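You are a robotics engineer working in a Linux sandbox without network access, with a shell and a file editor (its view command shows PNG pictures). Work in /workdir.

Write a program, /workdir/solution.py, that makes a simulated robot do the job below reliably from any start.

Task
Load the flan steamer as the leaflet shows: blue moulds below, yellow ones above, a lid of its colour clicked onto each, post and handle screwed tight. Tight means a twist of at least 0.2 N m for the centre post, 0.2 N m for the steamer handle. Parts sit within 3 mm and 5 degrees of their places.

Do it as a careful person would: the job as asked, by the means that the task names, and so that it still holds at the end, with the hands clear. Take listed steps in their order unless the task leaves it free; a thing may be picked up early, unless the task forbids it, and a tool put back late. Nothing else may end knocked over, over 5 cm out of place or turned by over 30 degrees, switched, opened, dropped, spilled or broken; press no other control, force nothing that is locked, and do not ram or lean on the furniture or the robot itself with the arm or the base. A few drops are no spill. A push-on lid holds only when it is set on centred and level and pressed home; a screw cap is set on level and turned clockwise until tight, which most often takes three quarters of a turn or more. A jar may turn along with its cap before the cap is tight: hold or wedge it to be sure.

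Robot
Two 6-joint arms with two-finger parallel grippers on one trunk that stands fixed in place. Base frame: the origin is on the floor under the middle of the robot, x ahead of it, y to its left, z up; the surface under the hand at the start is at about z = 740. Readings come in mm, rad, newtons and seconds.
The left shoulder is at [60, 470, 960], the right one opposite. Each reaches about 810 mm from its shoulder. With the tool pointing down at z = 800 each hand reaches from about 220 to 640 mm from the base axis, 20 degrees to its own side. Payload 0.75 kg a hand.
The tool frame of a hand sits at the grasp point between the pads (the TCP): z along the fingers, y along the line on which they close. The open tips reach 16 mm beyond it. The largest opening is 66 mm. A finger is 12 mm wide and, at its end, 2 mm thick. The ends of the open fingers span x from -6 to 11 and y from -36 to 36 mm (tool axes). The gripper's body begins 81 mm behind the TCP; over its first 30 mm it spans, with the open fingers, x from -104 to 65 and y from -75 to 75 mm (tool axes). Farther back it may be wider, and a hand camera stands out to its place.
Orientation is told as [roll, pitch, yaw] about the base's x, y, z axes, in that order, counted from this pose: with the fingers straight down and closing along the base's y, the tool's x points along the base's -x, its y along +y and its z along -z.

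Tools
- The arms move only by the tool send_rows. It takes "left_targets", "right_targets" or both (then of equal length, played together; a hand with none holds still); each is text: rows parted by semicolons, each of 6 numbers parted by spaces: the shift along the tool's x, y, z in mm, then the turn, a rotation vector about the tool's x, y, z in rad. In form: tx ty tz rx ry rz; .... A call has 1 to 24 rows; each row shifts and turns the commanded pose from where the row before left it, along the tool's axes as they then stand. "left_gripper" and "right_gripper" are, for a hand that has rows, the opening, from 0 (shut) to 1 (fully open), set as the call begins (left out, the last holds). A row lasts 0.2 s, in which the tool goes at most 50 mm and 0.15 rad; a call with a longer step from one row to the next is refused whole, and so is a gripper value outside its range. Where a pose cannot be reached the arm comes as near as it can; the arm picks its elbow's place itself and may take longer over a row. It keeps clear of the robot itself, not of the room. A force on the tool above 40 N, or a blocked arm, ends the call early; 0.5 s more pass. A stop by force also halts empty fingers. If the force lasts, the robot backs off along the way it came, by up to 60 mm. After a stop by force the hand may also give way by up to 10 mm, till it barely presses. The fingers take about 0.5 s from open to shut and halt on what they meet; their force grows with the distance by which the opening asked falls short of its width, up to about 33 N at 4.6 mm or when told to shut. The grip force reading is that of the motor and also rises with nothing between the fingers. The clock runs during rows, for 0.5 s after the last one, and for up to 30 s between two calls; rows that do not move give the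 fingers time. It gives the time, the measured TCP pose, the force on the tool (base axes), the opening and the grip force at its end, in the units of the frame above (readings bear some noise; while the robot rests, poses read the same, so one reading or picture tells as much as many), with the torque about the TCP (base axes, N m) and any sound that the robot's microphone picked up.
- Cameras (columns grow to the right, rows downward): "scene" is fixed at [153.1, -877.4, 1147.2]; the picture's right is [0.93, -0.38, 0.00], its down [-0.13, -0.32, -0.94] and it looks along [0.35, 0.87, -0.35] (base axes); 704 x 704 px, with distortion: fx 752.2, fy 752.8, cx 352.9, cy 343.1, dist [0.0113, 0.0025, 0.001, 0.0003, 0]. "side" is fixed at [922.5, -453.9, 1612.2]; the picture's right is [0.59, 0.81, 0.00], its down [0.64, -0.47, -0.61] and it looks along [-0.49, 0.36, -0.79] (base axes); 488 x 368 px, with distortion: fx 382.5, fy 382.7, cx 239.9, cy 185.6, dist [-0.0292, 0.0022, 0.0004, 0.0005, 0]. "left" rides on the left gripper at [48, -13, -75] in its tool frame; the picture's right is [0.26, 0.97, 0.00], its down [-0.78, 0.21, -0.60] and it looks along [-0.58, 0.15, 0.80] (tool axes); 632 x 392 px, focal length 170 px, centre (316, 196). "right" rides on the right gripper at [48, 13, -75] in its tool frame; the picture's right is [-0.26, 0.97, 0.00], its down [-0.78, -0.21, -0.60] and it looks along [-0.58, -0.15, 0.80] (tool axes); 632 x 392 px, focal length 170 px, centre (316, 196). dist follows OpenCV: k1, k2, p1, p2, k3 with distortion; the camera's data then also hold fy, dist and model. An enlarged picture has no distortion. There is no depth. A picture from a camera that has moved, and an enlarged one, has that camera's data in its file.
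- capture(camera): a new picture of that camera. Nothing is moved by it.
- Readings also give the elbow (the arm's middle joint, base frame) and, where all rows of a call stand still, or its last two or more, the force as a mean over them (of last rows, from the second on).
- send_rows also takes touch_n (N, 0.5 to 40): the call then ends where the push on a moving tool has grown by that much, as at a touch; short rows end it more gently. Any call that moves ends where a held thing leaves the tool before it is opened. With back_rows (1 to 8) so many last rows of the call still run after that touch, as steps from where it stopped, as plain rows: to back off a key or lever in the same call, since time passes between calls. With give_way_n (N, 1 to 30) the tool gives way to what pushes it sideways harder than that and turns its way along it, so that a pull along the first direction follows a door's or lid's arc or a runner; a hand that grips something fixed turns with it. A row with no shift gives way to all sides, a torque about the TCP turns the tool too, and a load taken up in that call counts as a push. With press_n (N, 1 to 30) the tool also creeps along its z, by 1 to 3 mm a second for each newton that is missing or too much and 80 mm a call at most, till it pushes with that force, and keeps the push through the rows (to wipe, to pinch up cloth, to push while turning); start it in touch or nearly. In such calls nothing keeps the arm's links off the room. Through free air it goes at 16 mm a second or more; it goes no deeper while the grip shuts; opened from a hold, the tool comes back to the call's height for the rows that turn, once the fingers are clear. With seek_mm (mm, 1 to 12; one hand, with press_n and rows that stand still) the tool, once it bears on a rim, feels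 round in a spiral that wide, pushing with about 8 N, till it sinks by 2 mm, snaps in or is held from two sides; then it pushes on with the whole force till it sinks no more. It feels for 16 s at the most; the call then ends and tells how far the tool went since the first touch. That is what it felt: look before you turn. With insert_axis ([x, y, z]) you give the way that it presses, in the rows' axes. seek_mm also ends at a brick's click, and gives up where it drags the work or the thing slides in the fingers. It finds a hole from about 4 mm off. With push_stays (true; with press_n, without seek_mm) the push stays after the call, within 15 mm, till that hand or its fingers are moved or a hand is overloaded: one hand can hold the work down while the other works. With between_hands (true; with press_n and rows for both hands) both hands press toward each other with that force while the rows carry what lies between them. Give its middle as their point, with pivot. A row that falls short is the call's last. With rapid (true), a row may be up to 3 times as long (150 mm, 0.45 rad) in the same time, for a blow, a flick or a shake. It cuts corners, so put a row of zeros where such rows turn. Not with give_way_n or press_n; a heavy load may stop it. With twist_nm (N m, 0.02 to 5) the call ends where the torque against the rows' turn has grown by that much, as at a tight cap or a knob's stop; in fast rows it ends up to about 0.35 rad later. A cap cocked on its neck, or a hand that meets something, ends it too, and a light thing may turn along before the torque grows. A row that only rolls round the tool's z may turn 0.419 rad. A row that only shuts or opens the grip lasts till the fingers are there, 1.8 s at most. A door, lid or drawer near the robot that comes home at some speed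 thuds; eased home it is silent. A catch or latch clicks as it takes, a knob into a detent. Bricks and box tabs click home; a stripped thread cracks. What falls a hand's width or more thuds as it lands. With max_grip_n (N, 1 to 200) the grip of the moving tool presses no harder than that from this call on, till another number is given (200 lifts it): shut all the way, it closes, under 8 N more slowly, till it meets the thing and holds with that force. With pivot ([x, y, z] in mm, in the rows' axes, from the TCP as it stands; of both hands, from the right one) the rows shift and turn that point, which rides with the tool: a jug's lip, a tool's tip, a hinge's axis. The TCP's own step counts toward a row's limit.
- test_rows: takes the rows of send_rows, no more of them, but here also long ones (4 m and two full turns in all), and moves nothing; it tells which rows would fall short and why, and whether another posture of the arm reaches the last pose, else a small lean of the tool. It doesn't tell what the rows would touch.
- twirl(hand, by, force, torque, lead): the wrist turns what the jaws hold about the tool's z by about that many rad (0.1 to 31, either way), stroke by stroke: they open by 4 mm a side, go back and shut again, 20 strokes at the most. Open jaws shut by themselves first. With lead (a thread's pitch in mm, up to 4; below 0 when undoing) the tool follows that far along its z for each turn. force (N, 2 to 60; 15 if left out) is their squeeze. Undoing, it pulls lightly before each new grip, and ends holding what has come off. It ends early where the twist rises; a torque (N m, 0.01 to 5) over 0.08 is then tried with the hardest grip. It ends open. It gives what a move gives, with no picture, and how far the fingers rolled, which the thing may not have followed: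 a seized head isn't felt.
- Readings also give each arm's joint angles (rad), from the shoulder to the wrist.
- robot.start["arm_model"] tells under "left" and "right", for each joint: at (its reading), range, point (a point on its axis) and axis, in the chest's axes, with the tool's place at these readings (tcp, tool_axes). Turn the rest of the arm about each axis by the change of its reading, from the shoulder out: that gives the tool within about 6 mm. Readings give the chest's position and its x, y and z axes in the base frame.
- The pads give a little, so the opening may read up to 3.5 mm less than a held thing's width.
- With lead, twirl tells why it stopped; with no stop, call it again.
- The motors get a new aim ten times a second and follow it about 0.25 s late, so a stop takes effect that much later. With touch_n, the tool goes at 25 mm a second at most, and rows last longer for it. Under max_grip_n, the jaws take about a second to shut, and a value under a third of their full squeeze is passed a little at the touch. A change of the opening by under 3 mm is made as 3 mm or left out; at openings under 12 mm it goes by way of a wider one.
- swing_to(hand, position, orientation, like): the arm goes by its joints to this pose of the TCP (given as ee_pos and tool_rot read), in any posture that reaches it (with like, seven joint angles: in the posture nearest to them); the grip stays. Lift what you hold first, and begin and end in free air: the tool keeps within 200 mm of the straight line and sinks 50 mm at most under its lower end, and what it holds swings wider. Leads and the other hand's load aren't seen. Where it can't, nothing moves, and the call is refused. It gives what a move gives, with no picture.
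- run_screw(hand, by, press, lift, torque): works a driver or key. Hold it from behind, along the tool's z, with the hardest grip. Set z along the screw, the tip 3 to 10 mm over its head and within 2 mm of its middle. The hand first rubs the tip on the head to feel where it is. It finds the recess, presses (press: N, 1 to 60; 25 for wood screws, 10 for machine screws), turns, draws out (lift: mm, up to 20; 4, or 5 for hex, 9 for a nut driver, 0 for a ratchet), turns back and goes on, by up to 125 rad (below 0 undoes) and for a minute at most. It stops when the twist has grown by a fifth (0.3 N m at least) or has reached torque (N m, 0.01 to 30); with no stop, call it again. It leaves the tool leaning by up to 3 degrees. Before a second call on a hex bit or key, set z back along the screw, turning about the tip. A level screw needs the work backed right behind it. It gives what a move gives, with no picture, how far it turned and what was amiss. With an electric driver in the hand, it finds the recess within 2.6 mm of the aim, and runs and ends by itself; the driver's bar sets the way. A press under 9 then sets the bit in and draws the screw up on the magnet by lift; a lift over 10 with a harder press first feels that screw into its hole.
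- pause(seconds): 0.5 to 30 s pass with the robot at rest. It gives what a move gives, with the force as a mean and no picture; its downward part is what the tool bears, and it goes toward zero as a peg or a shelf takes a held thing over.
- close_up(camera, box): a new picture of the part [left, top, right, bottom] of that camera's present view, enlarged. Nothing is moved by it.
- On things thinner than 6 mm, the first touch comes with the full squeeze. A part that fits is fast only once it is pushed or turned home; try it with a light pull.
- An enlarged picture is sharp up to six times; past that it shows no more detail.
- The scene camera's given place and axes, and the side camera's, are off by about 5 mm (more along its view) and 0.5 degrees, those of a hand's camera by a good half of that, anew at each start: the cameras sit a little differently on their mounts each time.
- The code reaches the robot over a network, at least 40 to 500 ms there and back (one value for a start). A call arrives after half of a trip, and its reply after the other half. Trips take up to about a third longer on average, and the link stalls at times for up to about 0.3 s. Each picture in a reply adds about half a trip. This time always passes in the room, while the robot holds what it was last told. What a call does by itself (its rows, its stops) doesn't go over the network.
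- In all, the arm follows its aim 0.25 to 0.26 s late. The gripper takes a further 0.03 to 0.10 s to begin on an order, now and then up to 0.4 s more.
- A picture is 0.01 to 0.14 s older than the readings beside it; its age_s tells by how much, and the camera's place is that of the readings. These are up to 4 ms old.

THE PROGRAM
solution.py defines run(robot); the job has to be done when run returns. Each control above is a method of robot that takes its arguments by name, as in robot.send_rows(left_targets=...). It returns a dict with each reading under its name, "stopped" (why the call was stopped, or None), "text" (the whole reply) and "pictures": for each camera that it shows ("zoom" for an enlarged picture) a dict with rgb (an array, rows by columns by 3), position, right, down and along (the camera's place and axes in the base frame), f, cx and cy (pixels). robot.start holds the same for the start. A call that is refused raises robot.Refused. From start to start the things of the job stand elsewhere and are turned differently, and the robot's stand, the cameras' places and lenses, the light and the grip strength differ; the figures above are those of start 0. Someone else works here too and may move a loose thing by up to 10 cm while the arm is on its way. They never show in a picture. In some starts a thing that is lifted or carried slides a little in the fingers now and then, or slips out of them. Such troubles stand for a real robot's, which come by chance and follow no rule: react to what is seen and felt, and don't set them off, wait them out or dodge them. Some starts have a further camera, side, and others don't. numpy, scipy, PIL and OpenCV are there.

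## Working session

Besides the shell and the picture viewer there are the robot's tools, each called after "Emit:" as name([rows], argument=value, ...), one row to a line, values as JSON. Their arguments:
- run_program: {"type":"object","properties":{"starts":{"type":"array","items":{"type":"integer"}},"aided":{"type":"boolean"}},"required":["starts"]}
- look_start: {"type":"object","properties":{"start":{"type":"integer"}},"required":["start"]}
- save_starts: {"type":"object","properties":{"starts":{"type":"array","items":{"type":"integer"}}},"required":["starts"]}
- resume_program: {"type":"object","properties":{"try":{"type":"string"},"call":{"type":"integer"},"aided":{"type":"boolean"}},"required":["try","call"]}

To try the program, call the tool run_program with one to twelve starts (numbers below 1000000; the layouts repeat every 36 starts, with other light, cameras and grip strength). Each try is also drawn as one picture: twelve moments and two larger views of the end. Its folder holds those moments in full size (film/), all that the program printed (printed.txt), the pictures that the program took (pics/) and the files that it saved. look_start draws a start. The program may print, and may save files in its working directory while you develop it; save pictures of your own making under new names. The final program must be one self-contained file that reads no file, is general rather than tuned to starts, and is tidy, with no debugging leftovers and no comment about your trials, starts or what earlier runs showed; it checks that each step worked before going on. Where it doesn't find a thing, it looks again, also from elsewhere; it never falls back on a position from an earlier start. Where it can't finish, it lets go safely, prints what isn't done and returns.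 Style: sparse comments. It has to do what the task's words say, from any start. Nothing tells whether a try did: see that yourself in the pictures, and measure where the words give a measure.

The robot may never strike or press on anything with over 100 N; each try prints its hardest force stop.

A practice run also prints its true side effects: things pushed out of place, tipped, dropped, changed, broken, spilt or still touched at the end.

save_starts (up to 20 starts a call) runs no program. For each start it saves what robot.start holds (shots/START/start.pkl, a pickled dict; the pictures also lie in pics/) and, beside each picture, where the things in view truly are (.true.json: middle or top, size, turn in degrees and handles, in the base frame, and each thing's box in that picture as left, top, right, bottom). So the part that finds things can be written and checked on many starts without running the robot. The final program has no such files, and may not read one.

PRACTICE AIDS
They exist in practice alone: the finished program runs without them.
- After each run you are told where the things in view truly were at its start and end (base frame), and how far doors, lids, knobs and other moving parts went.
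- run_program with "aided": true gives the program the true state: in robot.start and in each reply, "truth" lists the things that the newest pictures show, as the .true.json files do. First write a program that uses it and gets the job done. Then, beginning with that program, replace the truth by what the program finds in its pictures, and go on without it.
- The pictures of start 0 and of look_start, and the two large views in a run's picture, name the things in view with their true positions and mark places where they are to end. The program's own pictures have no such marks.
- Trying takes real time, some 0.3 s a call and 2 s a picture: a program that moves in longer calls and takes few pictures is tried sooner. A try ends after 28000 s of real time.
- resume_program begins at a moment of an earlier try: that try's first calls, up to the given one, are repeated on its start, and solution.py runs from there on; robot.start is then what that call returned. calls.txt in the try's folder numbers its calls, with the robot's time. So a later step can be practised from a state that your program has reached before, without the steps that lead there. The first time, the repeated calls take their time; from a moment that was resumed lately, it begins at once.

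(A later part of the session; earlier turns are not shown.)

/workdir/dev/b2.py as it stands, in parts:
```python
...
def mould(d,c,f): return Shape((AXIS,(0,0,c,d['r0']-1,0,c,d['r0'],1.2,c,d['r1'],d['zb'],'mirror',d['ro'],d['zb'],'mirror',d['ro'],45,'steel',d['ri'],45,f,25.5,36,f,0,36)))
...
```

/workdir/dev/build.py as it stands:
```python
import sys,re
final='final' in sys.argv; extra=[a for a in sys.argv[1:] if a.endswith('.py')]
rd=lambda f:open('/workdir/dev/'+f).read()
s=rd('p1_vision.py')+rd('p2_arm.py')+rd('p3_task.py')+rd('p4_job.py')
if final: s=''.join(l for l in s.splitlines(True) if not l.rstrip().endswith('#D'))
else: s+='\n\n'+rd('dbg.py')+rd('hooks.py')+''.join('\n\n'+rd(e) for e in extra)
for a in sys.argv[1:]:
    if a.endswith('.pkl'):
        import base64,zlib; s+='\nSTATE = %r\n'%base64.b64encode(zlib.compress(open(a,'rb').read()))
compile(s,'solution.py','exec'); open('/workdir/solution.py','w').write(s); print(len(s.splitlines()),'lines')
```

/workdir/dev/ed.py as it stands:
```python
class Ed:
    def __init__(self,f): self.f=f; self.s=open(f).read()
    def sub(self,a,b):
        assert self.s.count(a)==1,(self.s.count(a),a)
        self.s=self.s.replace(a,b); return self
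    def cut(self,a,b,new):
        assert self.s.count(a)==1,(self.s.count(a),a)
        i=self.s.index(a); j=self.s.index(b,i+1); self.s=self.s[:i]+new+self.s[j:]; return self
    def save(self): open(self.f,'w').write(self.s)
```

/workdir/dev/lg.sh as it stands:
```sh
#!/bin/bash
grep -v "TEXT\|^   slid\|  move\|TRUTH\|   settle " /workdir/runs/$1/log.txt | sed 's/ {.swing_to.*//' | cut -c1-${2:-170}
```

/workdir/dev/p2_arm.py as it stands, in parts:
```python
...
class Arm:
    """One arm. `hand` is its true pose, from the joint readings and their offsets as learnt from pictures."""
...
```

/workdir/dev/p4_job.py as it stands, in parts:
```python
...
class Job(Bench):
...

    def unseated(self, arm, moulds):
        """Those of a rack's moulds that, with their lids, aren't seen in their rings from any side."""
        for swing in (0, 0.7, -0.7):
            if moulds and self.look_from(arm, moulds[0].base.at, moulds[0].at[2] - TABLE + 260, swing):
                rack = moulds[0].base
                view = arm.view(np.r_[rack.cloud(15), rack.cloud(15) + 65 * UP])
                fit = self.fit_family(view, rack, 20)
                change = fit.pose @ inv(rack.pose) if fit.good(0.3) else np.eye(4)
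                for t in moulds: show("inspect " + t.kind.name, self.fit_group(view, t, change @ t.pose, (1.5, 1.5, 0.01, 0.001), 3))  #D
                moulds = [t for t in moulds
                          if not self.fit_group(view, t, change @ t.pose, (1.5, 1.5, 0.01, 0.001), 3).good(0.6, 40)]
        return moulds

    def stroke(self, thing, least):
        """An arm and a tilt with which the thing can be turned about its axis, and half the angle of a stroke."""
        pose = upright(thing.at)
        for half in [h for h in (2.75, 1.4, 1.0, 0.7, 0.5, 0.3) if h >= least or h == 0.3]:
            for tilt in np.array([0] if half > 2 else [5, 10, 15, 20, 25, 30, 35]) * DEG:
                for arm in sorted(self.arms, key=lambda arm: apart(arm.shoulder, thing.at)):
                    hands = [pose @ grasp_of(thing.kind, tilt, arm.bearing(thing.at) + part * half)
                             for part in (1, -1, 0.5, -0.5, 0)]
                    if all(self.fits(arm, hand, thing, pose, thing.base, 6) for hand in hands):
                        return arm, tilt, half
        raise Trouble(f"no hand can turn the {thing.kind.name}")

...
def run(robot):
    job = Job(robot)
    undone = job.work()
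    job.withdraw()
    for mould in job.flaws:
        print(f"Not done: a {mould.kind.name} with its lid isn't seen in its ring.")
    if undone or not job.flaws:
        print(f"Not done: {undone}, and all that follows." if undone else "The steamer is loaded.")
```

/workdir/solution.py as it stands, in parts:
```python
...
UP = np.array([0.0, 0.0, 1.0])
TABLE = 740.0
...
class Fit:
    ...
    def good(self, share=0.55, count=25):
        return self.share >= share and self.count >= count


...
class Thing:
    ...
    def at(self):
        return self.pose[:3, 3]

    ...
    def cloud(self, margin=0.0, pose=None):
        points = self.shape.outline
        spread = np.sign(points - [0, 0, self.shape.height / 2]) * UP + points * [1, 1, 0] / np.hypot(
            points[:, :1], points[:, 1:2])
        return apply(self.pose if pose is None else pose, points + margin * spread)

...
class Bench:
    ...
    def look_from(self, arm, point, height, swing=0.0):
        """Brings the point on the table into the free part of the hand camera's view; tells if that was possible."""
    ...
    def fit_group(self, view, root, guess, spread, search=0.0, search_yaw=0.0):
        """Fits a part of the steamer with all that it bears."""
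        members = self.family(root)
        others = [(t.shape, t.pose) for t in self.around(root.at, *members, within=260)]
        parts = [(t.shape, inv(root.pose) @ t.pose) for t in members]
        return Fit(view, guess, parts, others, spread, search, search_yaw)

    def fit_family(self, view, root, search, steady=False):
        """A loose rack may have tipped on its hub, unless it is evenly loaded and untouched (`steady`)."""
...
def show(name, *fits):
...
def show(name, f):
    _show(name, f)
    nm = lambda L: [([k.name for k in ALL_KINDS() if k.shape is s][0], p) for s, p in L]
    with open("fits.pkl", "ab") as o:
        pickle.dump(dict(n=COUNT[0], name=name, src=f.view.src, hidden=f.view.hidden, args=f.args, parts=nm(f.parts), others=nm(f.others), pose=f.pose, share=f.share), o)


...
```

Emit:
resume_program(try="044_start26", call=296)

```text
start 26: the program ran to its end; ended at 822 s after 277 calls; force stops 0; side effects: none; picture: runs/045_start26/film.png
truly, at the start (base frame, mm): steamer pan middle [440.0, 80.0, 764.0], turned -90.0 degrees; flan rack middle [528.0, 333.0, 750.0], turned -68.0 degrees; flan mould middle [337.0, 242.0, 762.0], turned -101.0 degrees; flan mould middle [302.0, -144.0, 762.0], turned -87.0 degrees; flan mould middle [317.0, 400.0, 762.0], turned -112.0 degrees; flan rack middle [479.0, -184.0, 750.0], turned -9.0 degrees; flan mould middle [298.0, 4.0, 762.0], turned -75.0 degrees; flan mould middle [338.0, 320.0, 762.0], turned -90.0 degrees; flan mould middle [338.0, -229.0, 762.0], turned -178.0 degrees; flan lid middle [448.0, -354.0, 752.0], turned -23.0 degrees; flan lid middle [487.0, 548.0, 752.0], turned -160.0 degrees; flan lid middle [647.0, -250.0, 752.0], turned -126.0 degrees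; centre post middle [607.0, 103.0, 803.0], turned -66.0 degrees; flan lid middle [371.0, 497.0, 752.0], turned 177.0 degrees; flan lid middle [539.0, -329.0, 752.0], turned -3.0 degrees; flan lid middle [677.0, 515.0, 752.0], turned 38.0 degrees
truly, at the end (base frame, mm): steamer pan middle [438.0, 82.0, 764.0], turned -90.0 degrees; flan rack middle [528.0, 333.0, 750.0], turned -68.0 degrees; flan mould middle [488.0, 82.0, 783.0], turned -111.0 degrees; flan mould middle [411.0, 35.0, 783.0], turned 54.0 degrees; flan mould middle [410.0, 126.0, 783.0], turned -134.0 degrees; flan rack middle [439.0, 82.0, 768.0], turned 30.0 degrees; flan mould middle [298.0, 4.0, 762.0], turned -75.0 degrees; flan mould middle [338.0, 320.0, 762.0], turned -90.0 degrees; flan mould middle [338.0, -229.0, 762.0], turned -178.0 degrees; flan lid middle [410.0, 126.0, 813.0], turned 109.0 degrees; flan lid middle [488.0, 82.0, 813.0], turned 144.0 degrees; flan lid middle [411.0, 35.0, 813.0], turned -88.0 degrees; centre post middle [438.0, 82.0, 827.0], turned -100.0 degrees; flan lid middle [371.0, 497.0, 752.0], turned 177.0 degrees; flan lid middle [539.0, -329.0, 752.0], turned -3.0 degrees; flan lid middle [677.0, 515.0, 752.0], turned 38.0 degrees
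While setting a blue lid in its place: the steamer is not where it was.
stopped
```

```bash
cd /workdir/dev; ./lg.sh 045_start26 | grep "inspect\|TROUBLE\|MOUNT\|found\|ALIGN\|left to\|RELAY"; cat > x14.py <<'E'
Arm.berth = 0
E
python build.py full.py x14.py ../runs/044_start64/state1038.pkl
```

```text
MOUNT blue lid [ 422.1 -102.7  740.6] right tilt 15.0 [ 0.   0.  40.3] reserve 0
TROUBLE the steamer is not where it was 
  v157 inspect blue mould | [491.   72.2 760. ] lean 0.2 yaw -10.0 sh 0.94 n 163
  v158 inspect blue mould | [416.8 125.  759.4] lean 1.4 yaw -35.4 sh 1.00 n 100
  v159 inspect blue mould | [404.6  38.6 760.2] lean 2.0 yaw -5.4 sh 0.24 n 163
  v161 inspect blue mould | [400.   36.6 763.9] lean 2.5 yaw -6.2 sh 0.27 n 148
  v163 inspect blue mould | [406.   38.2 759.9] lean 2.3 yaw -5.0 sh 0.11 n 144
  v164 found blue mould 0.80 | [353.5  65.9 781.2] lean 80.6 yaw -0.2 sh 0.82 n 242
RELAY blue mould [353.5  65.9 781.2] left [315.1 564.4 761.8] lean 80.63 lying tilt 90.0
RELAY blue mould [317.3 565.2 760.3] left [576. 620. 740.] lean 81.36  tilt 35.0
MOUNT blue mould [577.7 620.2 740.8] left tilt 15.0 [-26. -45.   3.] reserve 0
MOUNT blue lid [ 386.3 -127.2  740.4] right tilt 15.0 [ 0.   0.  40.3] reserve 0
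MOUNT blue lid [ 303.1 -113.5  740.9] left tilt 15.0 [ 0.   0.  40.3] reserve 0
MOUNT blue lid [487.8 544.  740.3] left tilt 15.0 [ 0.   0.  40.3] reserve 0
ALIGN 2.86 0
   left to turn 2.44
   left to turn 1.23
   left to turn 1.16
   left to turn -0.65
ALIGN 0.47 1
MOUNT post [607.6  96.5 752.3] left tilt 25.0 [ 0.  0. 24.] reserve 0
  v250 found blue lid 0.27 | [748.5 137.1 749.3] lean 5.8 yaw -1.9 sh 0.41 n 128
  v270 inspect blue mould | [485.3  77.6 760.2] lean 0.2 yaw -5.4 sh 0.99 n 84
  v271 inspect blue mould | [408.2 122.6 760.1] lean 0.1 yaw -30.8 sh 0.98 n 126
  v272 inspect blue mould | [408.4  31.7 759.9] lean 0.1 yaw -115.9 sh 0.93 n 100
RELAY handle [638.3  25.  756. ] left [588.  192.2 740. ] lean 0.0  tilt 45.0
  v274 found blue lid 0.29 | [766.1 155.9 739. ] lean 0.9 yaw -0.3 sh 0.42 n 100
2034 lines
```

Emit:
resume_program(try="044_start64", call=1038)

```text
start 64: the program ran to its end; ended at 1670 s after 45 calls; force stops 0; side effects: none; picture: runs/046_start64/film.png
truly, at the start (base frame, mm): steamer pan middle [440.0, 130.0, 764.0], turned -90.0 degrees; flan rack middle [594.0, 365.0, 750.0], turned 1.0 degrees; flan mould middle [350.0, 291.0, 762.0], turned -112.0 degrees; flan mould middle [349.0, -105.0, 762.0], turned -78.0 degrees; flan mould middle [497.0, 533.0, 762.0], turned -68.0 degrees; flan rack middle [569.0, -89.0, 750.0], turned 0.0 degrees; flan mould middle [307.0, -15.0, 762.0], turned -95.0 degrees; flan mould middle [461.0, 297.0, 762.0], turned 83.0 degrees; flan mould middle [305.0, -271.0, 762.0], turned 108.0 degrees; flan lid middle [603.0, -365.0, 752.0], turned -124.0 degrees; flan lid middle [498.0, 658.0, 752.0], turned 13.0 degrees; flan lid middle [716.0, -153.0, 752.0],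 turned -9.0 degrees; centre post middle [616.0, 127.0, 803.0], turned -106.0 degrees; flan lid middle [409.0, 431.0, 752.0], turned 89.0 degrees; flan lid middle [454.0, -236.0, 752.0], turned -114.0 degrees; flan lid middle [657.0, 575.0, 752.0], turned -13.0 degrees
truly, at the end (base frame, mm): steamer pan middle [439.0, 131.0, 764.0], turned -90.0 degrees; flan rack middle [439.0, 130.0, 856.0], turned -96.0 degrees; flan mould middle [413.0, 176.0, 783.0], turned -125.0 degrees; flan mould middle [491.0, 132.0, 783.0], turned -61.0 degrees; flan mould middle [415.0, 86.0, 783.0], turned -127.0 degrees; flan rack middle [440.0, 132.0, 768.0], turned 32.0 degrees; flan mould middle [406.0, 95.0, 877.0], turned -41.0 degrees; flan mould middle [489.0, 125.0, 871.0], turned 59.0 degrees; flan mould middle [419.0, 177.0, 871.0], turned 164.0 degrees; flan lid middle [415.0, 86.0, 813.0], turned -79.0 degrees; flan lid middle [413.0, 176.0, 813.0], turned -81.0 degrees; flan lid middle [491.0, 132.0, 813.0], turned 129.0 degrees; centre post middle [439.0, 131.0, 827.0], turned -141.0 degrees; flan lid middle [489.0, 125.0, 900.0], turned 47.0 degrees; flan lid middle [395.0, 120.0, 888.0], turned -64.0 degrees; flan lid middle [419.0, 177.0, 900.0], turned -71.0 degrees
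FLAWS [('yellow mould', array([411.,  85., 849.]))]
The steamer is loaded. t 1669.7 calls 1083
```

```bash
cd /workdir/dev; ./lg.sh 046_start64 | grep "inspect"; cat > e9.py <<'E'
from ed import Ed
Ed('p4_job.py').cut("    def unseated(self, arm, moulds):","    def stroke(self",'''    def unseated(self, arm, moulds):
        """Those of a rack's moulds that, with their lids, aren't seen in their rings from any side."""
        for swing in (0, 0.7, -0.7):
            rack = moulds[0].base if moulds else None
            if rack and self.look_from(arm, rack.at, rack.at[2] - TABLE + 263, swing):
                view = arm.view(np.r_[rack.cloud(15), rack.cloud(15) + 65 * UP])
                whole = self.fit_family(view, rack, 20)
                change = whole.pose @ inv(rack.pose) if whole.good(0.3) else np.eye(4)
                fits = [self.fit_group(view, t, change @ t.pose, (1.5, 1.5, 0.01, 0.001), 3) for t in moulds]
                for t, fit in zip(moulds, fits): show("inspect " + t.kind.name, fit)  #D
                moulds = [t for t, fit in zip(moulds, fits) if not fit.good(0.6, 40)]
        return moulds

''').cut("""    for mould in job.flaws:
""","""The steamer is loaded.")
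""","""    lacking = [f"a {mould.kind.name} with its lid isn't seen in its ring" for mould in job.flaws]
    lacking += [f"{undone}, and all that follows"] if undone else []
    print(f"Not done: {'; '.join(lacking)}." if lacking else \"""").save()
E
python e9.py; tail -12 p4_job.py; python build.py final; awk 'length>120' ../solution.py; python -m pyflakes ../solution.py 2>/dev/null; grep -n "log(\|show(\|#D\|record(\|mark(\|open(\|pickle\|truth" ../solution.py; grep -n "#" ../solution.py | grep -v "^.*# ----" | cut -c1-150; diff bak038/solution.py ../solution.py | grep -c '^[<>]'
```

```text
  v483 inspect yellow mould | [490.1 121.1 849.2] lean 0.1 yaw -22.1 sh 0.84 n 91
  v484 inspect yellow mould | [409.4  89.5 848.9] lean 0.1 yaw 13.5 sh 0.09 n 66
  v485 inspect yellow mould | [420.2 173.  849.5] lean 0.1 yaw 63.2 sh 0.94 n 139
  v487 inspect yellow mould | [411.9  85.4 849.7] lean 0.6 yaw 13.4 sh 0.12 n 123
  v489 inspect yellow mould | [412.   90.3 848.4] lean 0.7 yaw 13.4 sh 0.08 n 65
                return
            except Exception as error:
                print(f"While withdrawing: {error}.")


def run(robot):
    job = Job(robot)
    undone = job.work()
    job.withdraw()
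    lacking = [f"a {mould.kind.name} with its lid isn't seen in its ring" for mould in job.flaws]
    lacking += [f"{undone}, and all that follows"] if undone else []
    print(f"Not done: {'; '.join(lacking)}." if lacking else "The steamer is loaded.")
1813 lines
80:# Look of each material: log(R/G), log(B/G), and darkness.
186:        log = np.log(cv2.GaussianBlur(self.rgb, (0, 0), 0.6) + 12)
80:# Look of each material: log(R/G), log(B/G), and darkness.
418:PLINTH = np.array([185.0, TABLE + 80])  # x and z of the front edge of the robot's own stand
707:        # The wrist's joints stick and slip, so small turns are left out and the others make up for them.
769:# What gives each kind away in a wide picture: a hue, as a ring or disc at some height.
773:         ("grey", (23, 31), MOULD_HEIGHT, [MOULD_KINDS["blue"]]),  # from above, only the rim shows
934:        if apart(*corners) > 130:  # keep in front of the leaflet
1238:TIGHT = 0.24  # N m, with some to spare
1239:FREE_RUN = 17.5  # rad of thread before a screw comes near its seat
1240:DRAG = 0.8 * DEG  # how far a rack turns along as the screw on it gets tight
1295:        in_room = (body @ [1, 0, -0.4] + 0.4 * TABLE < max(pose[0, 3] + 20, 650)).all()  # the leaflet leans back
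1375:        if arm.hand[2, 3] > (thing.pose @ grasp)[2, 3] + 6:  # the fingertips bear on something
1407:        elif search > 10 and self.pan_change(self.scene) > 0.08 * 3 ** self.alarms:  # a rack hides its seat
1754:                if isinstance(trouble, Astray):  # the load waits to one side while the free hand finds the steamer
146
```

```bash
cd /workdir/dev; mkdir -p bak047; cp p1_vision.py p2_arm.py p3_task.py p4_job.py ../solution.py bak047/
```

```text
(no output)
```

Emit:
run_program(starts=[178,172,206,200,201,225,235,216,246,249,217,230])

```text
start 178: the program ran to its end; ended at 852 s after 710 calls; force stops 0; side effects: none; picture: runs/047_start178/film.png
truly, at the start (base frame, mm): steamer pan middle [490.0, 130.0, 764.0], turned -90.0 degrees; flan rack middle [560.0, 410.0, 750.0], turned 0.0 degrees; flan mould middle [386.0, 286.0, 762.0], turned -82.0 degrees; flan mould middle [363.0, -162.0, 762.0], turned 92.0 degrees; flan mould middle [413.0, 495.0, 762.0], turned -108.0 degrees; flan rack middle [546.0, -110.0, 750.0], turned -15.0 degrees; flan mould middle [354.0, -54.0, 762.0], turned -12.0 degrees; flan mould middle [375.0, 388.0, 762.0], turned -99.0 degrees; flan mould middle [729.0, -158.0, 762.0], turned 140.0 degrees; flan lid middle [395.0, -302.0, 752.0], turned -33.0 degrees; flan lid middle [504.0, 607.0, 752.0], turned -121.0 degrees; flan lid middle [637.0, -371.0, 752.0], turned -177.0 degrees; centre post middle [648.0, 168.0, 803.0], turned -76.0 degrees; flan lid middle [400.0, 622.0, 752.0], turned -71.0 degrees; flan lid middle [502.0, -305.0, 752.0], turned -152.0 degrees; flan lid middle [628.0, 557.0, 752.0], turned -168.0 degrees
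truly, at the end (base frame, mm): steamer pan middle [487.0, 131.0, 764.0], turned -91.0 degrees; flan rack middle [487.0, 130.0, 768.0], turned -89.0 degrees; flan mould middle [537.0, 132.0, 783.0], turned 116.0 degrees; flan mould middle [462.0, 175.0, 783.0], turned -157.0 degrees; flan rack middle [487.0, 132.0, 856.0], turned 29.0 degrees; flan mould middle [537.0, 130.0, 871.0], turned 5.0 degrees; flan mould middle [460.0, 178.0, 871.0], turned -118.0 degrees; flan mould middle [460.0, 89.0, 871.0], turned 177.0 degrees; flan lid middle [462.0, 175.0, 813.0], turned 20.0 degrees; flan lid middle [537.0, 132.0, 813.0], turned -178.0 degrees; flan lid middle [461.0, 85.0, 813.0], turned -130.0 degrees; centre post middle [487.0, 131.0, 827.0], turned -116.0 degrees; flan lid middle [537.0, 130.0, 901.0], turned -131.0 degrees; flan lid middle [460.0, 89.0, 900.0], turned -113.0 degrees; flan lid middle [460.0, 178.0, 900.0], turned 148.0 degrees; steamer handle middle [487.0, 131.0, 904.0], turned -161.0 degrees
While setting a blue mould in its place: a yellow mould has been moved.
While setting a yellow mould in its place: the yellow mould is not where it was.
The steamer is loaded.

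start 172: the program ran to its end; ended at 783 s after 592 calls; force stops 0; side effects: none; picture: runs/047_start172/film.png
truly, at the start (base frame, mm): steamer pan middle [440.0, 130.0, 764.0], turned -90.0 degrees; flan rack middle [594.0, 365.0, 750.0], turned 1.0 degrees; flan mould middle [350.0, 291.0, 762.0], turned -112.0 degrees; flan mould middle [349.0, -105.0, 762.0], turned -78.0 degrees; flan mould middle [497.0, 533.0, 762.0], turned -68.0 degrees; flan rack middle [569.0, -89.0, 750.0], turned 0.0 degrees; flan mould middle [307.0, -15.0, 762.0], turned -95.0 degrees; flan mould middle [461.0, 297.0, 762.0], turned 83.0 degrees; flan mould middle [305.0, -271.0, 762.0], turned 108.0 degrees; flan lid middle [603.0, -365.0, 752.0], turned -124.0 degrees; flan lid middle [498.0, 658.0, 752.0], turned 13.0 degrees; flan lid middle [716.0, -153.0, 752.0], turned -9.0 degrees; centre post middle [616.0, 127.0, 803.0], turned -106.0 degrees; flan lid middle [409.0, 431.0, 752.0], turned 89.0 degrees; flan lid middle [454.0, -236.0, 752.0], turned -114.0 degrees; flan lid middle [657.0, 575.0, 752.0], turned -13.0 degrees
truly, at the end (base frame, mm): steamer pan middle [440.0, 131.0, 764.0], turned -90.0 degrees; flan rack middle [439.0, 130.0, 856.0], turned -89.0 degrees; flan mould middle [415.0, 175.0, 783.0], turned -130.0 degrees; flan mould middle [416.0, 86.0, 783.0], turned -62.0 degrees; flan mould middle [492.0, 132.0, 783.0], turned -115.0 degrees; flan rack middle [441.0, 131.0, 768.0], turned 30.0 degrees; flan mould middle [411.0, 175.0, 871.0], turned -74.0 degrees; flan mould middle [489.0, 132.0, 871.0], turned 69.0 degrees; flan mould middle [414.0, 83.0, 871.0], turned 90.0 degrees; flan lid middle [416.0, 86.0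, 813.0], turned -79.0 degrees; flan lid middle [492.0, 132.0, 813.0], turned -49.0 degrees; flan lid middle [415.0, 175.0, 813.0], turned 16.0 degrees; centre post middle [440.0, 131.0, 827.0], turned -137.0 degrees; flan lid middle [489.0, 132.0, 901.0], turned 56.0 degrees; flan lid middle [414.0, 83.0, 900.0], turned -117.0 degrees; flan lid middle [411.0, 175.0, 900.0], turned -61.0 degrees
The steamer is loaded.

start 206: the program ran to its end; ended at 1778 s after 836 calls; force stops 0; side effects: none; picture: runs/047_start206/film.png
truly, at the start (base frame, mm): steamer pan middle [440.0, 80.0, 764.0], turned -90.0 degrees; flan rack middle [528.0, 333.0, 750.0], turned -68.0 degrees; flan mould middle [337.0, 242.0, 762.0], turned -101.0 degrees; flan mould middle [302.0, -144.0, 762.0], turned -87.0 degrees; flan mould middle [317.0, 400.0, 762.0], turned -112.0 degrees; flan rack middle [479.0, -183.0, 750.0], turned -9.0 degrees; flan mould middle [298.0, 4.0, 762.0], turned -75.0 degrees; flan mould middle [338.0, 320.0, 762.0], turned -90.0 degrees; flan mould middle [338.0, -229.0, 762.0], turned -178.0 degrees; flan lid middle [448.0, -354.0, 752.0], turned -23.0 degrees; flan lid middle [487.0, 548.0, 752.0], turned -160.0 degrees; flan lid middle [647.0, -250.0, 752.0], turned -126.0 degrees; centre post middle [607.0, 103.0, 803.0], turned -66.0 degrees; flan lid middle [371.0, 497.0, 752.0], turned 177.0 degrees; flan lid middle [540.0, -329.0, 752.0], turned -3.0 degrees; flan lid middle [677.0, 515.0, 752.0], turned 38.0 degrees
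truly, at the end (base frame, mm): steamer pan middle [437.0, 82.0, 764.0], turned -90.0 degrees; flan rack middle [437.0, 81.0, 856.0], turned -90.0 degrees; flan mould middle [409.0, 126.0, 783.0], turned -92.0 degrees; flan mould middle [411.0, 37.0, 783.0], turned -86.0 degrees; flan mould middle [487.0, 82.0, 783.0], turned -128.0 degrees; flan rack middle [437.0, 82.0, 768.0], turned 31.0 degrees; flan mould middle [412.0, 126.0, 871.0], turned -92.0 degrees; flan mould middle [488.0, 82.0, 871.0], turned -99.0 degrees; flan mould middle [411.0, 37.0, 871.0], turned -148.0 degrees; flan lid middle [409.0, 126.0, 813.0], turned 37.0 degrees; flan lid middle [487.0, 82.0, 813.0], turned 137.0 degrees; flan lid middle [411.0, 37.0, 813.0], turned -90.0 degrees; centre post middle [437.0, 82.0, 827.0], turned -103.0 degrees; flan lid middle [488.0, 82.0, 901.0], turned 135.0 degrees; flan lid middle [411.0, 37.0, 901.0], turned 39.0 degrees; flan lid middle [412.0, 126.0, 901.0], turned -14.0 degrees
While setting a blue lid in its place: the blue lid slipped out of the fingers.
While bringing the handle within reach: the handle slipped out of the fingers.
While setting a handle in its place: the handle can't be taken where it lies.
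While setting a handle in its place: the handle can't be taken where it lies.
While setting a handle in its place: the handle can't be taken where it lies.
While setting a handle in its place: the handle can't be taken where it lies.
While setting a handle in its place: the handle can't be taken where it lies.
Not done: setting a handle in its place (none was found), and all that follows.

start 200: the program ran to its end; ended at 929 s after 739 calls; force stops 0; side effects: none; picture: runs/047_start200/film.png
truly, at the start (base frame, mm): steamer pan middle [440.0, 80.0, 764.0], turned -90.0 degrees; flan rack middle [512.0, 324.0, 750.0], turned -120.0 degrees; flan mould middle [299.0, 203.0, 762.0], turned -114.0 degrees; flan mould middle [304.0, -151.0, 762.0], turned -72.0 degrees; flan mould middle [309.0, 441.0, 762.0], turned -68.0 degrees; flan rack middle [555.0, -150.0, 750.0], turned 177.0 degrees; flan mould middle [415.0, -144.0, 762.0], turned -67.0 degrees; flan mould middle [318.0, 326.0, 762.0], turned -58.0 degrees; flan mould middle [412.0, -243.0, 762.0], turned -145.0 degrees; flan lid middle [304.0, -388.0, 752.0], turned 115.0 degrees; flan lid middle [689.0, 466.0, 752.0], turned -153.0 degrees; flan lid middle [633.0, -392.0, 752.0], turned -54.0 degrees; centre post middle [630.0, 145.0, 803.0], turned -90.0 degrees; flan lid middle [308.0, 560.0, 752.0], turned -150.0 degrees; flan lid middle [521.0, -352.0, 752.0], turned 65.0 degrees; flan lid middle [501.0, 541.0, 752.0], turned -60.0 degrees
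truly, at the end (base frame, mm): steamer pan middle [439.0, 80.0, 764.0], turned -90.0 degrees; flan rack middle [439.0, 80.0, 856.0], turned 151.0 degrees; flan mould middle [490.0, 81.0, 783.0], turned -105.0 degrees; flan mould middle [415.0, 35.0, 783.0], turned -60.0 degrees; flan mould middle [415.0, 125.0, 783.0], turned -126.0 degrees; flan rack middle [439.0, 81.0, 768.0], turned 150.0 degrees; flan mould middle [414.0, 124.0, 871.0], turned -81.0 degrees; flan mould middle [490.0, 80.0, 871.0], turned -74.0 degrees; flan mould middle [412.0, 35.0, 871.0], turned -127.0 degrees; flan lid middle [415.0, 125.0, 813.0], turned 149.0 degrees; flan lid middle [490.0, 81.0, 813.0], turned 164.0 degrees; flan lid middle [415.0, 35.0, 813.0], turned -12.0 degrees; centre post middle [439.0, 80.0, 827.0], turned -131.0 degrees; flan lid middle [414.0, 124.0, 900.0], turned 136.0 degrees; flan lid middle [412.0, 35.0, 901.0], turned 101.0 degrees; flan lid middle [490.0, 80.0, 901.0], turned -118.0 degrees
While setting a rack in its place: the rack slipped out of the fingers.
While setting a rack in its place: the rack slipped out of the fingers.
While setting a blue mould in its place: the blue mould is not where it was.
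The steamer is loaded.

start 201: the program ran to its end; ended at 879 s after 624 calls; force stops 0; side effects: none; picture: runs/047_start201/film.png
truly, at the start (base frame, mm): steamer pan middle [440.0, 80.0, 764.0], turned -90.0 degrees; flan rack middle [513.0, 317.0, 750.0], turned -96.0 degrees; flan mould middle [369.0, 293.0, 762.0], turned -83.0 degrees; flan mould middle [666.0, -312.0, 762.0], turned -153.0 degrees; flan mould middle [501.0, 557.0, 762.0], turned 94.0 degrees; flan rack middle [502.0, -150.0, 750.0], turned -8.0 degrees; flan mould middle [332.0, -100.0, 762.0], turned -111.0 degrees; flan mould middle [443.0, 470.0, 762.0], turned -175.0 degrees; flan mould middle [329.0, -254.0, 762.0], turned -60.0 degrees; flan lid middle [330.0, -395.0, 752.0], turned 168.0 degrees; flan lid middle [716.0, 348.0, 752.0], turned -178.0 degrees; flan lid middle [581.0, -374.0, 752.0], turned 90.0 degrees; centre post middle [611.0, 89.0, 803.0], turned -97.0 degrees; flan lid middle [331.0, 467.0, 752.0], turned -165.0 degrees; flan lid middle [445.0, -304.0, 752.0], turned -108.0 degrees; flan lid middle [624.0, 485.0, 752.0], turned -59.0 degrees
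truly, at the end (base frame, mm): steamer pan middle [438.0, 82.0, 764.0], turned -91.0 degrees; flan rack middle [438.0, 81.0, 856.0], turned -91.0 degrees; flan mould middle [488.0, 80.0, 783.0], turned -98.0 degrees; flan mould middle [410.0, 37.0, 783.0], turned -114.0 degrees; flan mould middle [412.0, 126.0, 783.0], turned 39.0 degrees; flan rack middle [439.0, 82.0, 768.0], turned 29.0 degrees; flan mould middle [413.0, 128.0, 871.0], turned -106.0 degrees; flan mould middle [488.0, 81.0, 871.0], turned 140.0 degrees; flan mould middle [410.0, 38.0, 871.0], turned -47.0 degrees; flan lid middle [488.0, 80.0, 813.0], turned -116.0 degrees; flan lid middle [412.0, 126.0, 813.0], turned 144.0 degrees; flan lid middle [410.0, 37.0, 813.0], turned 133.0 degrees; centre post middle [438.0, 82.0, 827.0], turned -136.0 degrees; flan lid middle [488.0, 81.0, 901.0], turned -159.0 degrees; flan lid middle [410.0, 38.0, 900.0], turned -87.0 degrees; flan lid middle [413.0, 128.0, 900.0], turned -121.0 degrees
While setting a yellow mould in its place: the yellow mould is not where it was.
The steamer is loaded.

start 225: the program ran to its end; ended at 928 s after 713 calls; force stops 0; side effects: none; picture: runs/047_start225/film.png
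truly, at the start (base frame, mm): steamer pan middle [490.0, 30.0, 764.0], turned -90.0 degrees; flan rack middle [556.0, 279.0, 750.0], turned 112.0 degrees; flan mould middle [347.0, 83.0, 762.0], turned -100.0 degrees; flan mould middle [704.0, -326.0, 762.0], turned -157.0 degrees; flan mould middle [357.0, 395.0, 762.0], turned -179.0 degrees; flan rack middle [544.0, -230.0, 750.0], turned -87.0 degrees; flan mould middle [335.0, -54.0, 762.0], turned -92.0 degrees; flan mould middle [355.0, 200.0, 762.0], turned -73.0 degrees; flan mould middle [387.0, -228.0, 762.0], turned -100.0 degrees; flan lid middle [394.0, -414.0, 752.0], turned -144.0 degrees; flan lid middle [515.0, 494.0, 752.0], turned 106.0 degrees; flan lid middle [686.0, -459.0, 752.0], turned 28.0 degrees; centre post middle [666.0, 100.0, 803.0], turned -95.0 degrees; flan lid middle [413.0, 519.0, 752.0], turned 134.0 degrees; flan lid middle [541.0, -450.0, 752.0], turned 25.0 degrees; flan lid middle [614.0, 463.0, 752.0], turned 161.0 degrees
truly, at the end (base frame, mm): steamer pan middle [488.0, 31.0, 764.0], turned -90.0 degrees; flan rack middle [489.0, 32.0, 856.0], turned 29.0 degrees; flan mould middle [460.0, 76.0, 783.0], turned -84.0 degrees; flan mould middle [460.0, -14.0, 783.0], turned -113.0 degrees; flan mould middle [539.0, 31.0, 783.0], turned -174.0 degrees; flan rack middle [488.0, 30.0, 768.0], turned -90.0 degrees; flan mould middle [464.0, 79.0, 871.0], turned -90.0 degrees; flan mould middle [539.0, 32.0, 871.0], turned -102.0 degrees; flan mould middle [460.0, -11.0, 871.0], turned -83.0 degrees; flan lid middle [460.0, 76.0, 813.0], turned -68.0 degrees; flan lid middle [539.0, 31.0, 813.0], turned 27.0 degrees; flan lid middle [460.0, -14.0, 813.0], turned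 74.0 degrees; centre post middle [488.0, 31.0, 827.0], turned -130.0 degrees; flan lid middle [539.0, 32.0, 900.0], turned 50.0 degrees; flan lid middle [460.0, -11.0, 900.0], turned 79.0 degrees; flan lid middle [464.0, 79.0, 900.0], turned 104.0 degrees
The steamer is loaded.

start 235: the program ran to its end; ended at 902 s after 622 calls; force stops 0; side effects: none; picture: runs/047_start235/film.png
truly, at the start (base frame, mm): steamer pan middle [440.0, 130.0, 764.0], turned -90.0 degrees; flan rack middle [520.0, 373.0, 750.0], turned -71.0 degrees; flan mould middle [316.0, 292.0, 762.0], turned -105.0 degrees; flan mould middle [347.0, -112.0, 762.0], turned -73.0 degrees; flan mould middle [330.0, 627.0, 762.0], turned 141.0 degrees; flan rack middle [569.0, -113.0, 750.0], turned -98.0 degrees; flan mould middle [303.0, 82.0, 762.0], turned -89.0 degrees; flan mould middle [370.0, 383.0, 762.0], turned -92.0 degrees; flan mould middle [370.0, -249.0, 762.0], turned 123.0 degrees; flan lid middle [325.0, -354.0, 752.0], turned 102.0 degrees; flan lid middle [484.0, 554.0, 752.0], turned -88.0 degrees; flan lid middle [625.0, -303.0, 752.0], turned -28.0 degrees; centre post middle [591.0, 166.0, 803.0], turned -76.0 degrees; flan lid middle [358.0, 477.0, 752.0], turned -11.0 degrees; flan lid middle [507.0, -305.0, 752.0], turned 92.0 degrees; flan lid middle [697.0, 459.0, 752.0], turned -151.0 degrees
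truly, at the end (base frame, mm): steamer pan middle [437.0, 131.0, 764.0], turned -90.0 degrees; flan rack middle [437.0, 130.0, 856.0], turned -89.0 degrees; flan mould middle [411.0, 85.0, 783.0], turned -116.0 degrees; flan mould middle [409.0, 176.0, 783.0], turned -52.0 degrees; flan mould middle [487.0, 131.0, 783.0], turned 70.0 degrees; flan rack middle [437.0, 130.0, 768.0], turned -90.0 degrees; flan mould middle [488.0, 131.0, 871.0], turned -114.0 degrees; flan mould middle [412.0, 175.0, 871.0], turned -127.0 degrees; flan mould middle [412.0, 84.0, 871.0], turned 108.0 degrees; flan lid middle [409.0, 176.0, 813.0], turned 151.0 degrees; flan lid middle [487.0, 131.0, 813.0], turned -141.0 degrees; flan lid middle [411.0, 85.0, 813.0], turned 13.0 degrees; centre post middle [437.0, 131.0, 827.0], turned -111.0 degrees; flan lid middle [412.0, 175.0, 900.0], turned -54.0 degrees; flan lid middle [412.0, 84.0, 900.0], turned 100.0 degrees; flan lid middle [488.0, 131.0, 901.0], turned 169.0 degrees
The steamer is loaded.

start 216: the program ran to its end; ended at 862 s after 607 calls; force stops 0; side effects: none; picture: runs/047_start216/film.png
truly, at the start (base frame, mm): steamer pan middle [440.0, 80.0, 764.0], turned -90.0 degrees; flan rack middle [510.0, 324.0, 750.0], turned -89.0 degrees; flan mould middle [306.0, 184.0, 762.0], turned -89.0 degrees; flan mould middle [312.0, -145.0, 762.0], turned -89.0 degrees; flan mould middle [359.0, 421.0, 762.0], turned -58.0 degrees; flan rack middle [512.0, -170.0, 750.0], turned -5.0 degrees; flan mould middle [301.0, -53.0, 762.0], turned -88.0 degrees; flan mould middle [301.0, 326.0, 762.0], turned -92.0 degrees; flan mould middle [300.0, -240.0, 762.0], turned -73.0 degrees;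 flan lid middle [316.0, -363.0, 752.0], turned 139.0 degrees; flan lid middle [578.0, 483.0, 752.0], turned -174.0 degrees; flan lid middle [587.0, -368.0, 752.0], turned -104.0 degrees; centre post middle [626.0, 94.0, 803.0], turned -98.0 degrees; flan lid middle [342.0, 598.0, 752.0], turned -42.0 degrees; flan lid middle [460.0, -343.0, 752.0], turned -107.0 degrees; flan lid middle [462.0, 497.0, 752.0], turned -25.0 degrees
truly, at the end (base frame, mm): steamer pan middle [436.0, 81.0, 764.0], turned -92.0 degrees; flan rack middle [436.0, 80.0, 856.0], turned -93.0 degrees; flan mould middle [488.0, 82.0, 783.0], turned -76.0 degrees; flan mould middle [411.0, 36.0, 783.0], turned -82.0 degrees; flan mould middle [409.0, 125.0, 783.0], turned -96.0 degrees; flan rack middle [438.0, 81.0, 768.0], turned 31.0 degrees; flan mould middle [486.0, 77.0, 871.0], turned -67.0 degrees; flan mould middle [411.0, 129.0, 871.0], turned -110.0 degrees; flan mould middle [406.0, 37.0, 871.0], turned -36.0 degrees; flan lid middle [488.0, 82.0, 813.0], turned 176.0 degrees; flan lid middle [409.0, 125.0, 813.0], turned 144.0 degrees; flan lid middle [411.0, 36.0, 813.0], turned -56.0 degrees; centre post middle [436.0, 81.0, 827.0], turned -136.0 degrees; flan lid middle [486.0, 77.0, 901.0], turned -112.0 degrees; flan lid middle [406.0, 37.0, 900.0], turned -69.0 degrees; flan lid middle [411.0, 129.0, 900.0], turned -74.0 degrees
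While setting a blue lid in its place: the left hand can't reach [ 390. -133.  790.].
The steamer is loaded.

start 246: the program ran to its end; ended at 980 s after 630 calls; force stops 0; side effects: none; picture: runs/047_start246/film.png
truly, at the start (base frame, mm): steamer pan middle [440.0, 80.0, 764.0], turned -90.0 degrees; flan rack middle [495.0, 319.0, 750.0], turned -65.0 degrees; flan mould middle [304.0, 191.0, 762.0], turned -84.0 degrees; flan mould middle [335.0, -168.0, 762.0], turned -87.0 degrees; flan mould middle [460.0, 609.0, 762.0], turned -119.0 degrees; flan rack middle [510.0, -183.0, 750.0], turned -11.0 degrees; flan mould middle [332.0, -75.0, 762.0], turned -90.0 degrees; flan mould middle [287.0, 330.0, 762.0], turned -91.0 degrees; flan mould middle [328.0, -278.0, 762.0], turned 108.0 degrees; flan lid middle [297.0, -393.0, 752.0], turned -85.0 degrees; flan lid middle [464.0, 518.0, 752.0], turned -87.0 degrees; flan lid middle [655.0, -338.0, 752.0], turned 163.0 degrees; centre post middle [596.0, 102.0, 803.0], turned -96.0 degrees; flan lid middle [352.0, 529.0, 752.0], turned -148.0 degrees; flan lid middle [524.0, -384.0, 752.0], turned -108.0 degrees; flan lid middle [717.0, 518.0, 752.0], turned -37.0 degrees
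truly, at the end (base frame, mm): steamer pan middle [435.0, 83.0, 764.0], turned -92.0 degrees; flan rack middle [435.0, 81.0, 856.0], turned -92.0 degrees; flan mould middle [486.0, 80.0, 783.0], turned -75.0 degrees; flan mould middle [407.0, 39.0, 783.0], turned -81.0 degrees; flan mould middle [410.0, 128.0, 783.0], turned 174.0 degrees; flan rack middle [436.0, 83.0, 768.0], turned 28.0 degrees; flan mould middle [485.0, 80.0, 871.0], turned -66.0 degrees; flan mould middle [411.0, 127.0, 871.0], turned -115.0 degrees; flan mould middle [406.0, 37.0, 871.0], turned 138.0 degrees; flan lid middle [410.0, 128.0, 813.0], turned -27.0 degrees; flan lid middle [486.0, 80.0, 813.0], turned -132.0 degrees; flan lid middle [407.0, 39.0, 813.0], turned -160.0 degrees; centre post middle [435.0, 83.0, 827.0], turned -136.0 degrees; flan lid middle [485.0, 80.0, 900.0], turned 160.0 degrees; flan lid middle [406.0, 37.0, 900.0], turned -59.0 degrees; flan lid middle [411.0, 127.0, 900.0], turned -94.0 degrees
The steamer is loaded.

start 249: the program ran to its end; ended at 802 s after 634 calls; force stops 0; side effects: none; picture: runs/047_start249/film.png
truly, at the start (base frame, mm): steamer pan middle [440.0, 80.0, 764.0], turned -90.0 degrees; flan rack middle [543.0, 328.0, 750.0], turned 178.0 degrees; flan mould middle [290.0, 134.0, 762.0], turned -89.0 degrees; flan mould middle [548.0, -336.0, 762.0], turned -79.0 degrees; flan mould middle [387.0, 266.0, 762.0], turned 37.0 degrees; flan rack middle [474.0, -136.0, 750.0], turned -179.0 degrees; flan mould middle [303.0, -44.0, 762.0], turned -99.0 degrees; flan mould middle [503.0, 556.0, 762.0], turned -42.0 degrees; flan mould middle [441.0, -304.0, 762.0], turned -118.0 degrees; flan lid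 middle [327.0, -402.0, 752.0], turned -80.0 degrees; flan lid middle [370.0, 457.0, 752.0], turned 26.0 degrees; flan lid middle [619.0, -91.0, 752.0], turned -123.0 degrees; centre post middle [626.0, 143.0, 803.0], turned -80.0 degrees; flan lid middle [374.0, 608.0, 752.0], turned -162.0 degrees; flan lid middle [650.0, -201.0, 752.0], turned 114.0 degrees; flan lid middle [761.0, 489.0, 752.0], turned -102.0 degrees
truly, at the end (base frame, mm): steamer pan middle [438.0, 81.0, 764.0], turned -90.0 degrees; flan rack middle [437.0, 82.0, 856.0], turned 149.0 degrees; flan mould middle [410.0, 127.0, 783.0], turned -82.0 degrees; flan mould middle [412.0, 36.0, 783.0], turned -39.0 degrees; flan mould middle [488.0, 83.0, 783.0], turned 24.0 degrees; flan rack middle [437.0, 82.0, 768.0], turned 152.0 degrees; flan mould middle [412.0, 127.0, 871.0], turned -84.0 degrees; flan mould middle [488.0, 81.0, 871.0], turned -97.0 degrees; flan mould middle [410.0, 38.0, 871.0], turned -88.0 degrees; flan lid middle [412.0, 36.0, 813.0], turned -6.0 degrees; flan lid middle [488.0, 83.0, 813.0], turned -14.0 degrees; flan lid middle [410.0, 127.0, 813.0], turned -75.0 degrees; centre post middle [438.0, 81.0, 827.0], turned -121.0 degrees; flan lid middle [488.0, 81.0, 900.0], turned 133.0 degrees; flan lid middle [410.0, 38.0, 901.0], turned 142.0 degrees; flan lid middle [412.0, 127.0, 900.0], turned -153.0 degrees
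While setting a blue lid in its place: the blue lid doesn't go into its place.
The steamer is loaded.

start 217: the program ran to its end; ended at 785 s after 665 calls; force stops 0; side effects: none; picture: runs/047_start217/film.png
truly, at the start (base frame, mm): steamer pan middle [440.0, 180.0, 764.0], turned -90.0 degrees; flan rack middle [522.0, 440.0, 750.0], turned -97.0 degrees; flan mould middle [297.0, 280.0, 762.0], turned -69.0 degrees; flan mould middle [356.0, -102.0, 762.0], turned -91.0 degrees; flan mould middle [320.0, 514.0, 762.0], turned -166.0 degrees; flan rack middle [503.0, -54.0, 750.0], turned -1.0 degrees; flan mould middle [328.0, -7.0, 762.0], turned 21.0 degrees; flan mould middle [345.0, 390.0, 762.0], turned -114.0 degrees; flan mould middle [706.0, -203.0, 762.0], turned -104.0 degrees; flan lid middle [330.0, -225.0, 752.0], turned -30.0 degrees; flan lid middle [329.0, 611.0, 752.0], turned 173.0 degrees; flan lid middle [592.0, -264.0, 752.0], turned 166.0 degrees; centre post middle [606.0, 244.0, 803.0], turned -60.0 degrees; flan lid middle [535.0, 689.0, 752.0], turned -164.0 degrees; flan lid middle [438.0, -209.0, 752.0], turned -23.0 degrees; flan lid middle [711.0, 480.0, 752.0], turned 67.0 degrees
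truly, at the end (base frame, mm): steamer pan middle [438.0, 181.0, 764.0], turned -90.0 degrees; flan rack middle [437.0, 180.0, 856.0], turned -90.0 degrees; flan mould middle [413.0, 226.0, 783.0], turned -81.0 degrees; flan mould middle [489.0, 181.0, 783.0], turned -56.0 degrees; flan mould middle [412.0, 134.0, 783.0], turned 139.0 degrees; flan rack middle [439.0, 181.0, 768.0], turned 31.0 degrees; flan mould middle [411.0, 137.0, 871.0], turned 35.0 degrees; flan mould middle [412.0, 227.0, 871.0], turned -143.0 degrees; flan mould middle [488.0, 181.0, 871.0], turned -75.0 degrees; flan lid middle [489.0, 181.0, 813.0], turned 15.0 degrees; flan lid middle [413.0, 226.0, 813.0], turned 87.0 degrees; flan lid middle [412.0, 134.0, 813.0], turned -173.0 degrees; centre post middle [438.0, 181.0, 827.0], turned -101.0 degrees; flan lid middle [412.0, 227.0, 900.0], turned 135.0 degrees; flan lid middle [411.0, 137.0, 900.0], turned 1.0 degrees; flan lid middle [488.0, 181.0, 901.0], turned 31.0 degrees
While setting a blue mould in its place: the blue mould is not where it was.
The steamer is loaded.

start 230: the program ran to its end; ended at 762 s after 625 calls; force stops 0; side effects: none; picture: runs/047_start230/film.png
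truly, at the start (base frame, mm): steamer pan middle [440.0, 80.0, 764.0], turned -90.0 degrees; flan rack middle [521.0, 318.0, 750.0], turned -176.0 degrees; flan mould middle [289.0, 237.0, 762.0], turned -93.0 degrees; flan mould middle [343.0, -200.0, 762.0], turned 78.0 degrees; flan mould middle [294.0, 436.0, 762.0], turned -82.0 degrees; flan rack middle [505.0, -159.0, 750.0], turned -11.0 degrees; flan mould middle [308.0, -66.0, 762.0], turned -90.0 degrees; flan mould middle [329.0, 343.0, 762.0], turned -88.0 degrees; flan mould middle [462.0, -422.0, 762.0], turned 12.0 degrees; flan lid middle [351.0, -331.0, 752.0], turned 156.0 degrees; flan lid middle [493.0, 580.0, 752.0], turned -92.0 degrees; flan lid middle [567.0, -399.0, 752.0], turned 167.0 degrees; centre post middle [605.0, 166.0, 803.0], turned -88.0 degrees; flan lid middle [357.0, 527.0, 752.0], turned 7.0 degrees; flan lid middle [473.0, -325.0, 752.0], turned -99.0 degrees; flan lid middle [455.0, 468.0, 752.0], turned 157.0 degrees
truly, at the end (base frame, mm): steamer pan middle [439.0, 81.0, 764.0], turned -90.0 degrees; flan rack middle [438.0, 81.0, 856.0], turned 149.0 degrees; flan mould middle [412.0, 127.0, 783.0], turned -94.0 degrees; flan mould middle [412.0, 36.0, 783.0], turned 88.0 degrees; flan mould middle [489.0, 81.0, 783.0], turned -118.0 degrees; flan rack middle [440.0, 81.0, 768.0], turned 30.0 degrees; flan mould middle [412.0, 125.0, 871.0], turned -80.0 degrees; flan mould middle [489.0, 79.0, 871.0], turned -108.0 degrees; flan mould middle [411.0, 36.0, 871.0], turned 65.0 degrees; flan lid middle [412.0, 127.0, 813.0], turned -149.0 degrees; flan lid middle [489.0, 81.0, 813.0], turned -128.0 degrees; flan lid middle [412.0, 36.0, 813.0], turned -144.0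 degrees; centre post middle [439.0, 81.0, 827.0], turned -133.0 degrees; flan lid middle [489.0, 79.0, 900.0], turned -44.0 degrees; flan lid middle [411.0, 36.0, 901.0], turned -51.0 degrees; flan lid middle [412.0, 125.0, 900.0], turned 104.0 degrees
While setting a blue lid in its place: the blue lid is not where it was.
The steamer is loaded.
```

```bash
cd /workdir/dev; ls ../runs/047_start206/film; cat > endm.py <<'E'
import sys,glob
from PIL import Image,ImageDraw
run=sys.argv[1]; S=sys.argv[2:]; out=Image.new('RGB',(4*320,((len(S)+3)//4)*330))
for i,s in enumerate(S):
    f=sorted(glob.glob(f'../runs/{run}_start{s}/film/*.png'))[-1]; im=Image.open(f).convert('RGB'); w,h=im.size
    im=im.crop((int(w*.3),int(h*.27),int(w*.7),int(h*.68))).resize((320,330),Image.LANCZOS); ImageDraw.Draw(im).text((4,4),s,fill=(255,0,0)); out.paste(im,(i%4*320,i//4*330))
out.save('m.png')
E
python endm.py 047 178 172 206 200 201 225 235 216 246 249 217 230; ls ../runs/047_start206/pics | wc -l; ls ../runs/047_start206/pics | tail -5
```

```text
00_0s.png
01_48s.png
02_107s.png
03_170s.png
04_269s.png
05_413s.png
06_608s.png
07_750s.png
08_935s.png
09_1153s.png
10_1504s.png
11_1778s.png
828
897_zoom.png
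898_zoom.json
898_zoom.png
901_right.json
901_right.png
```

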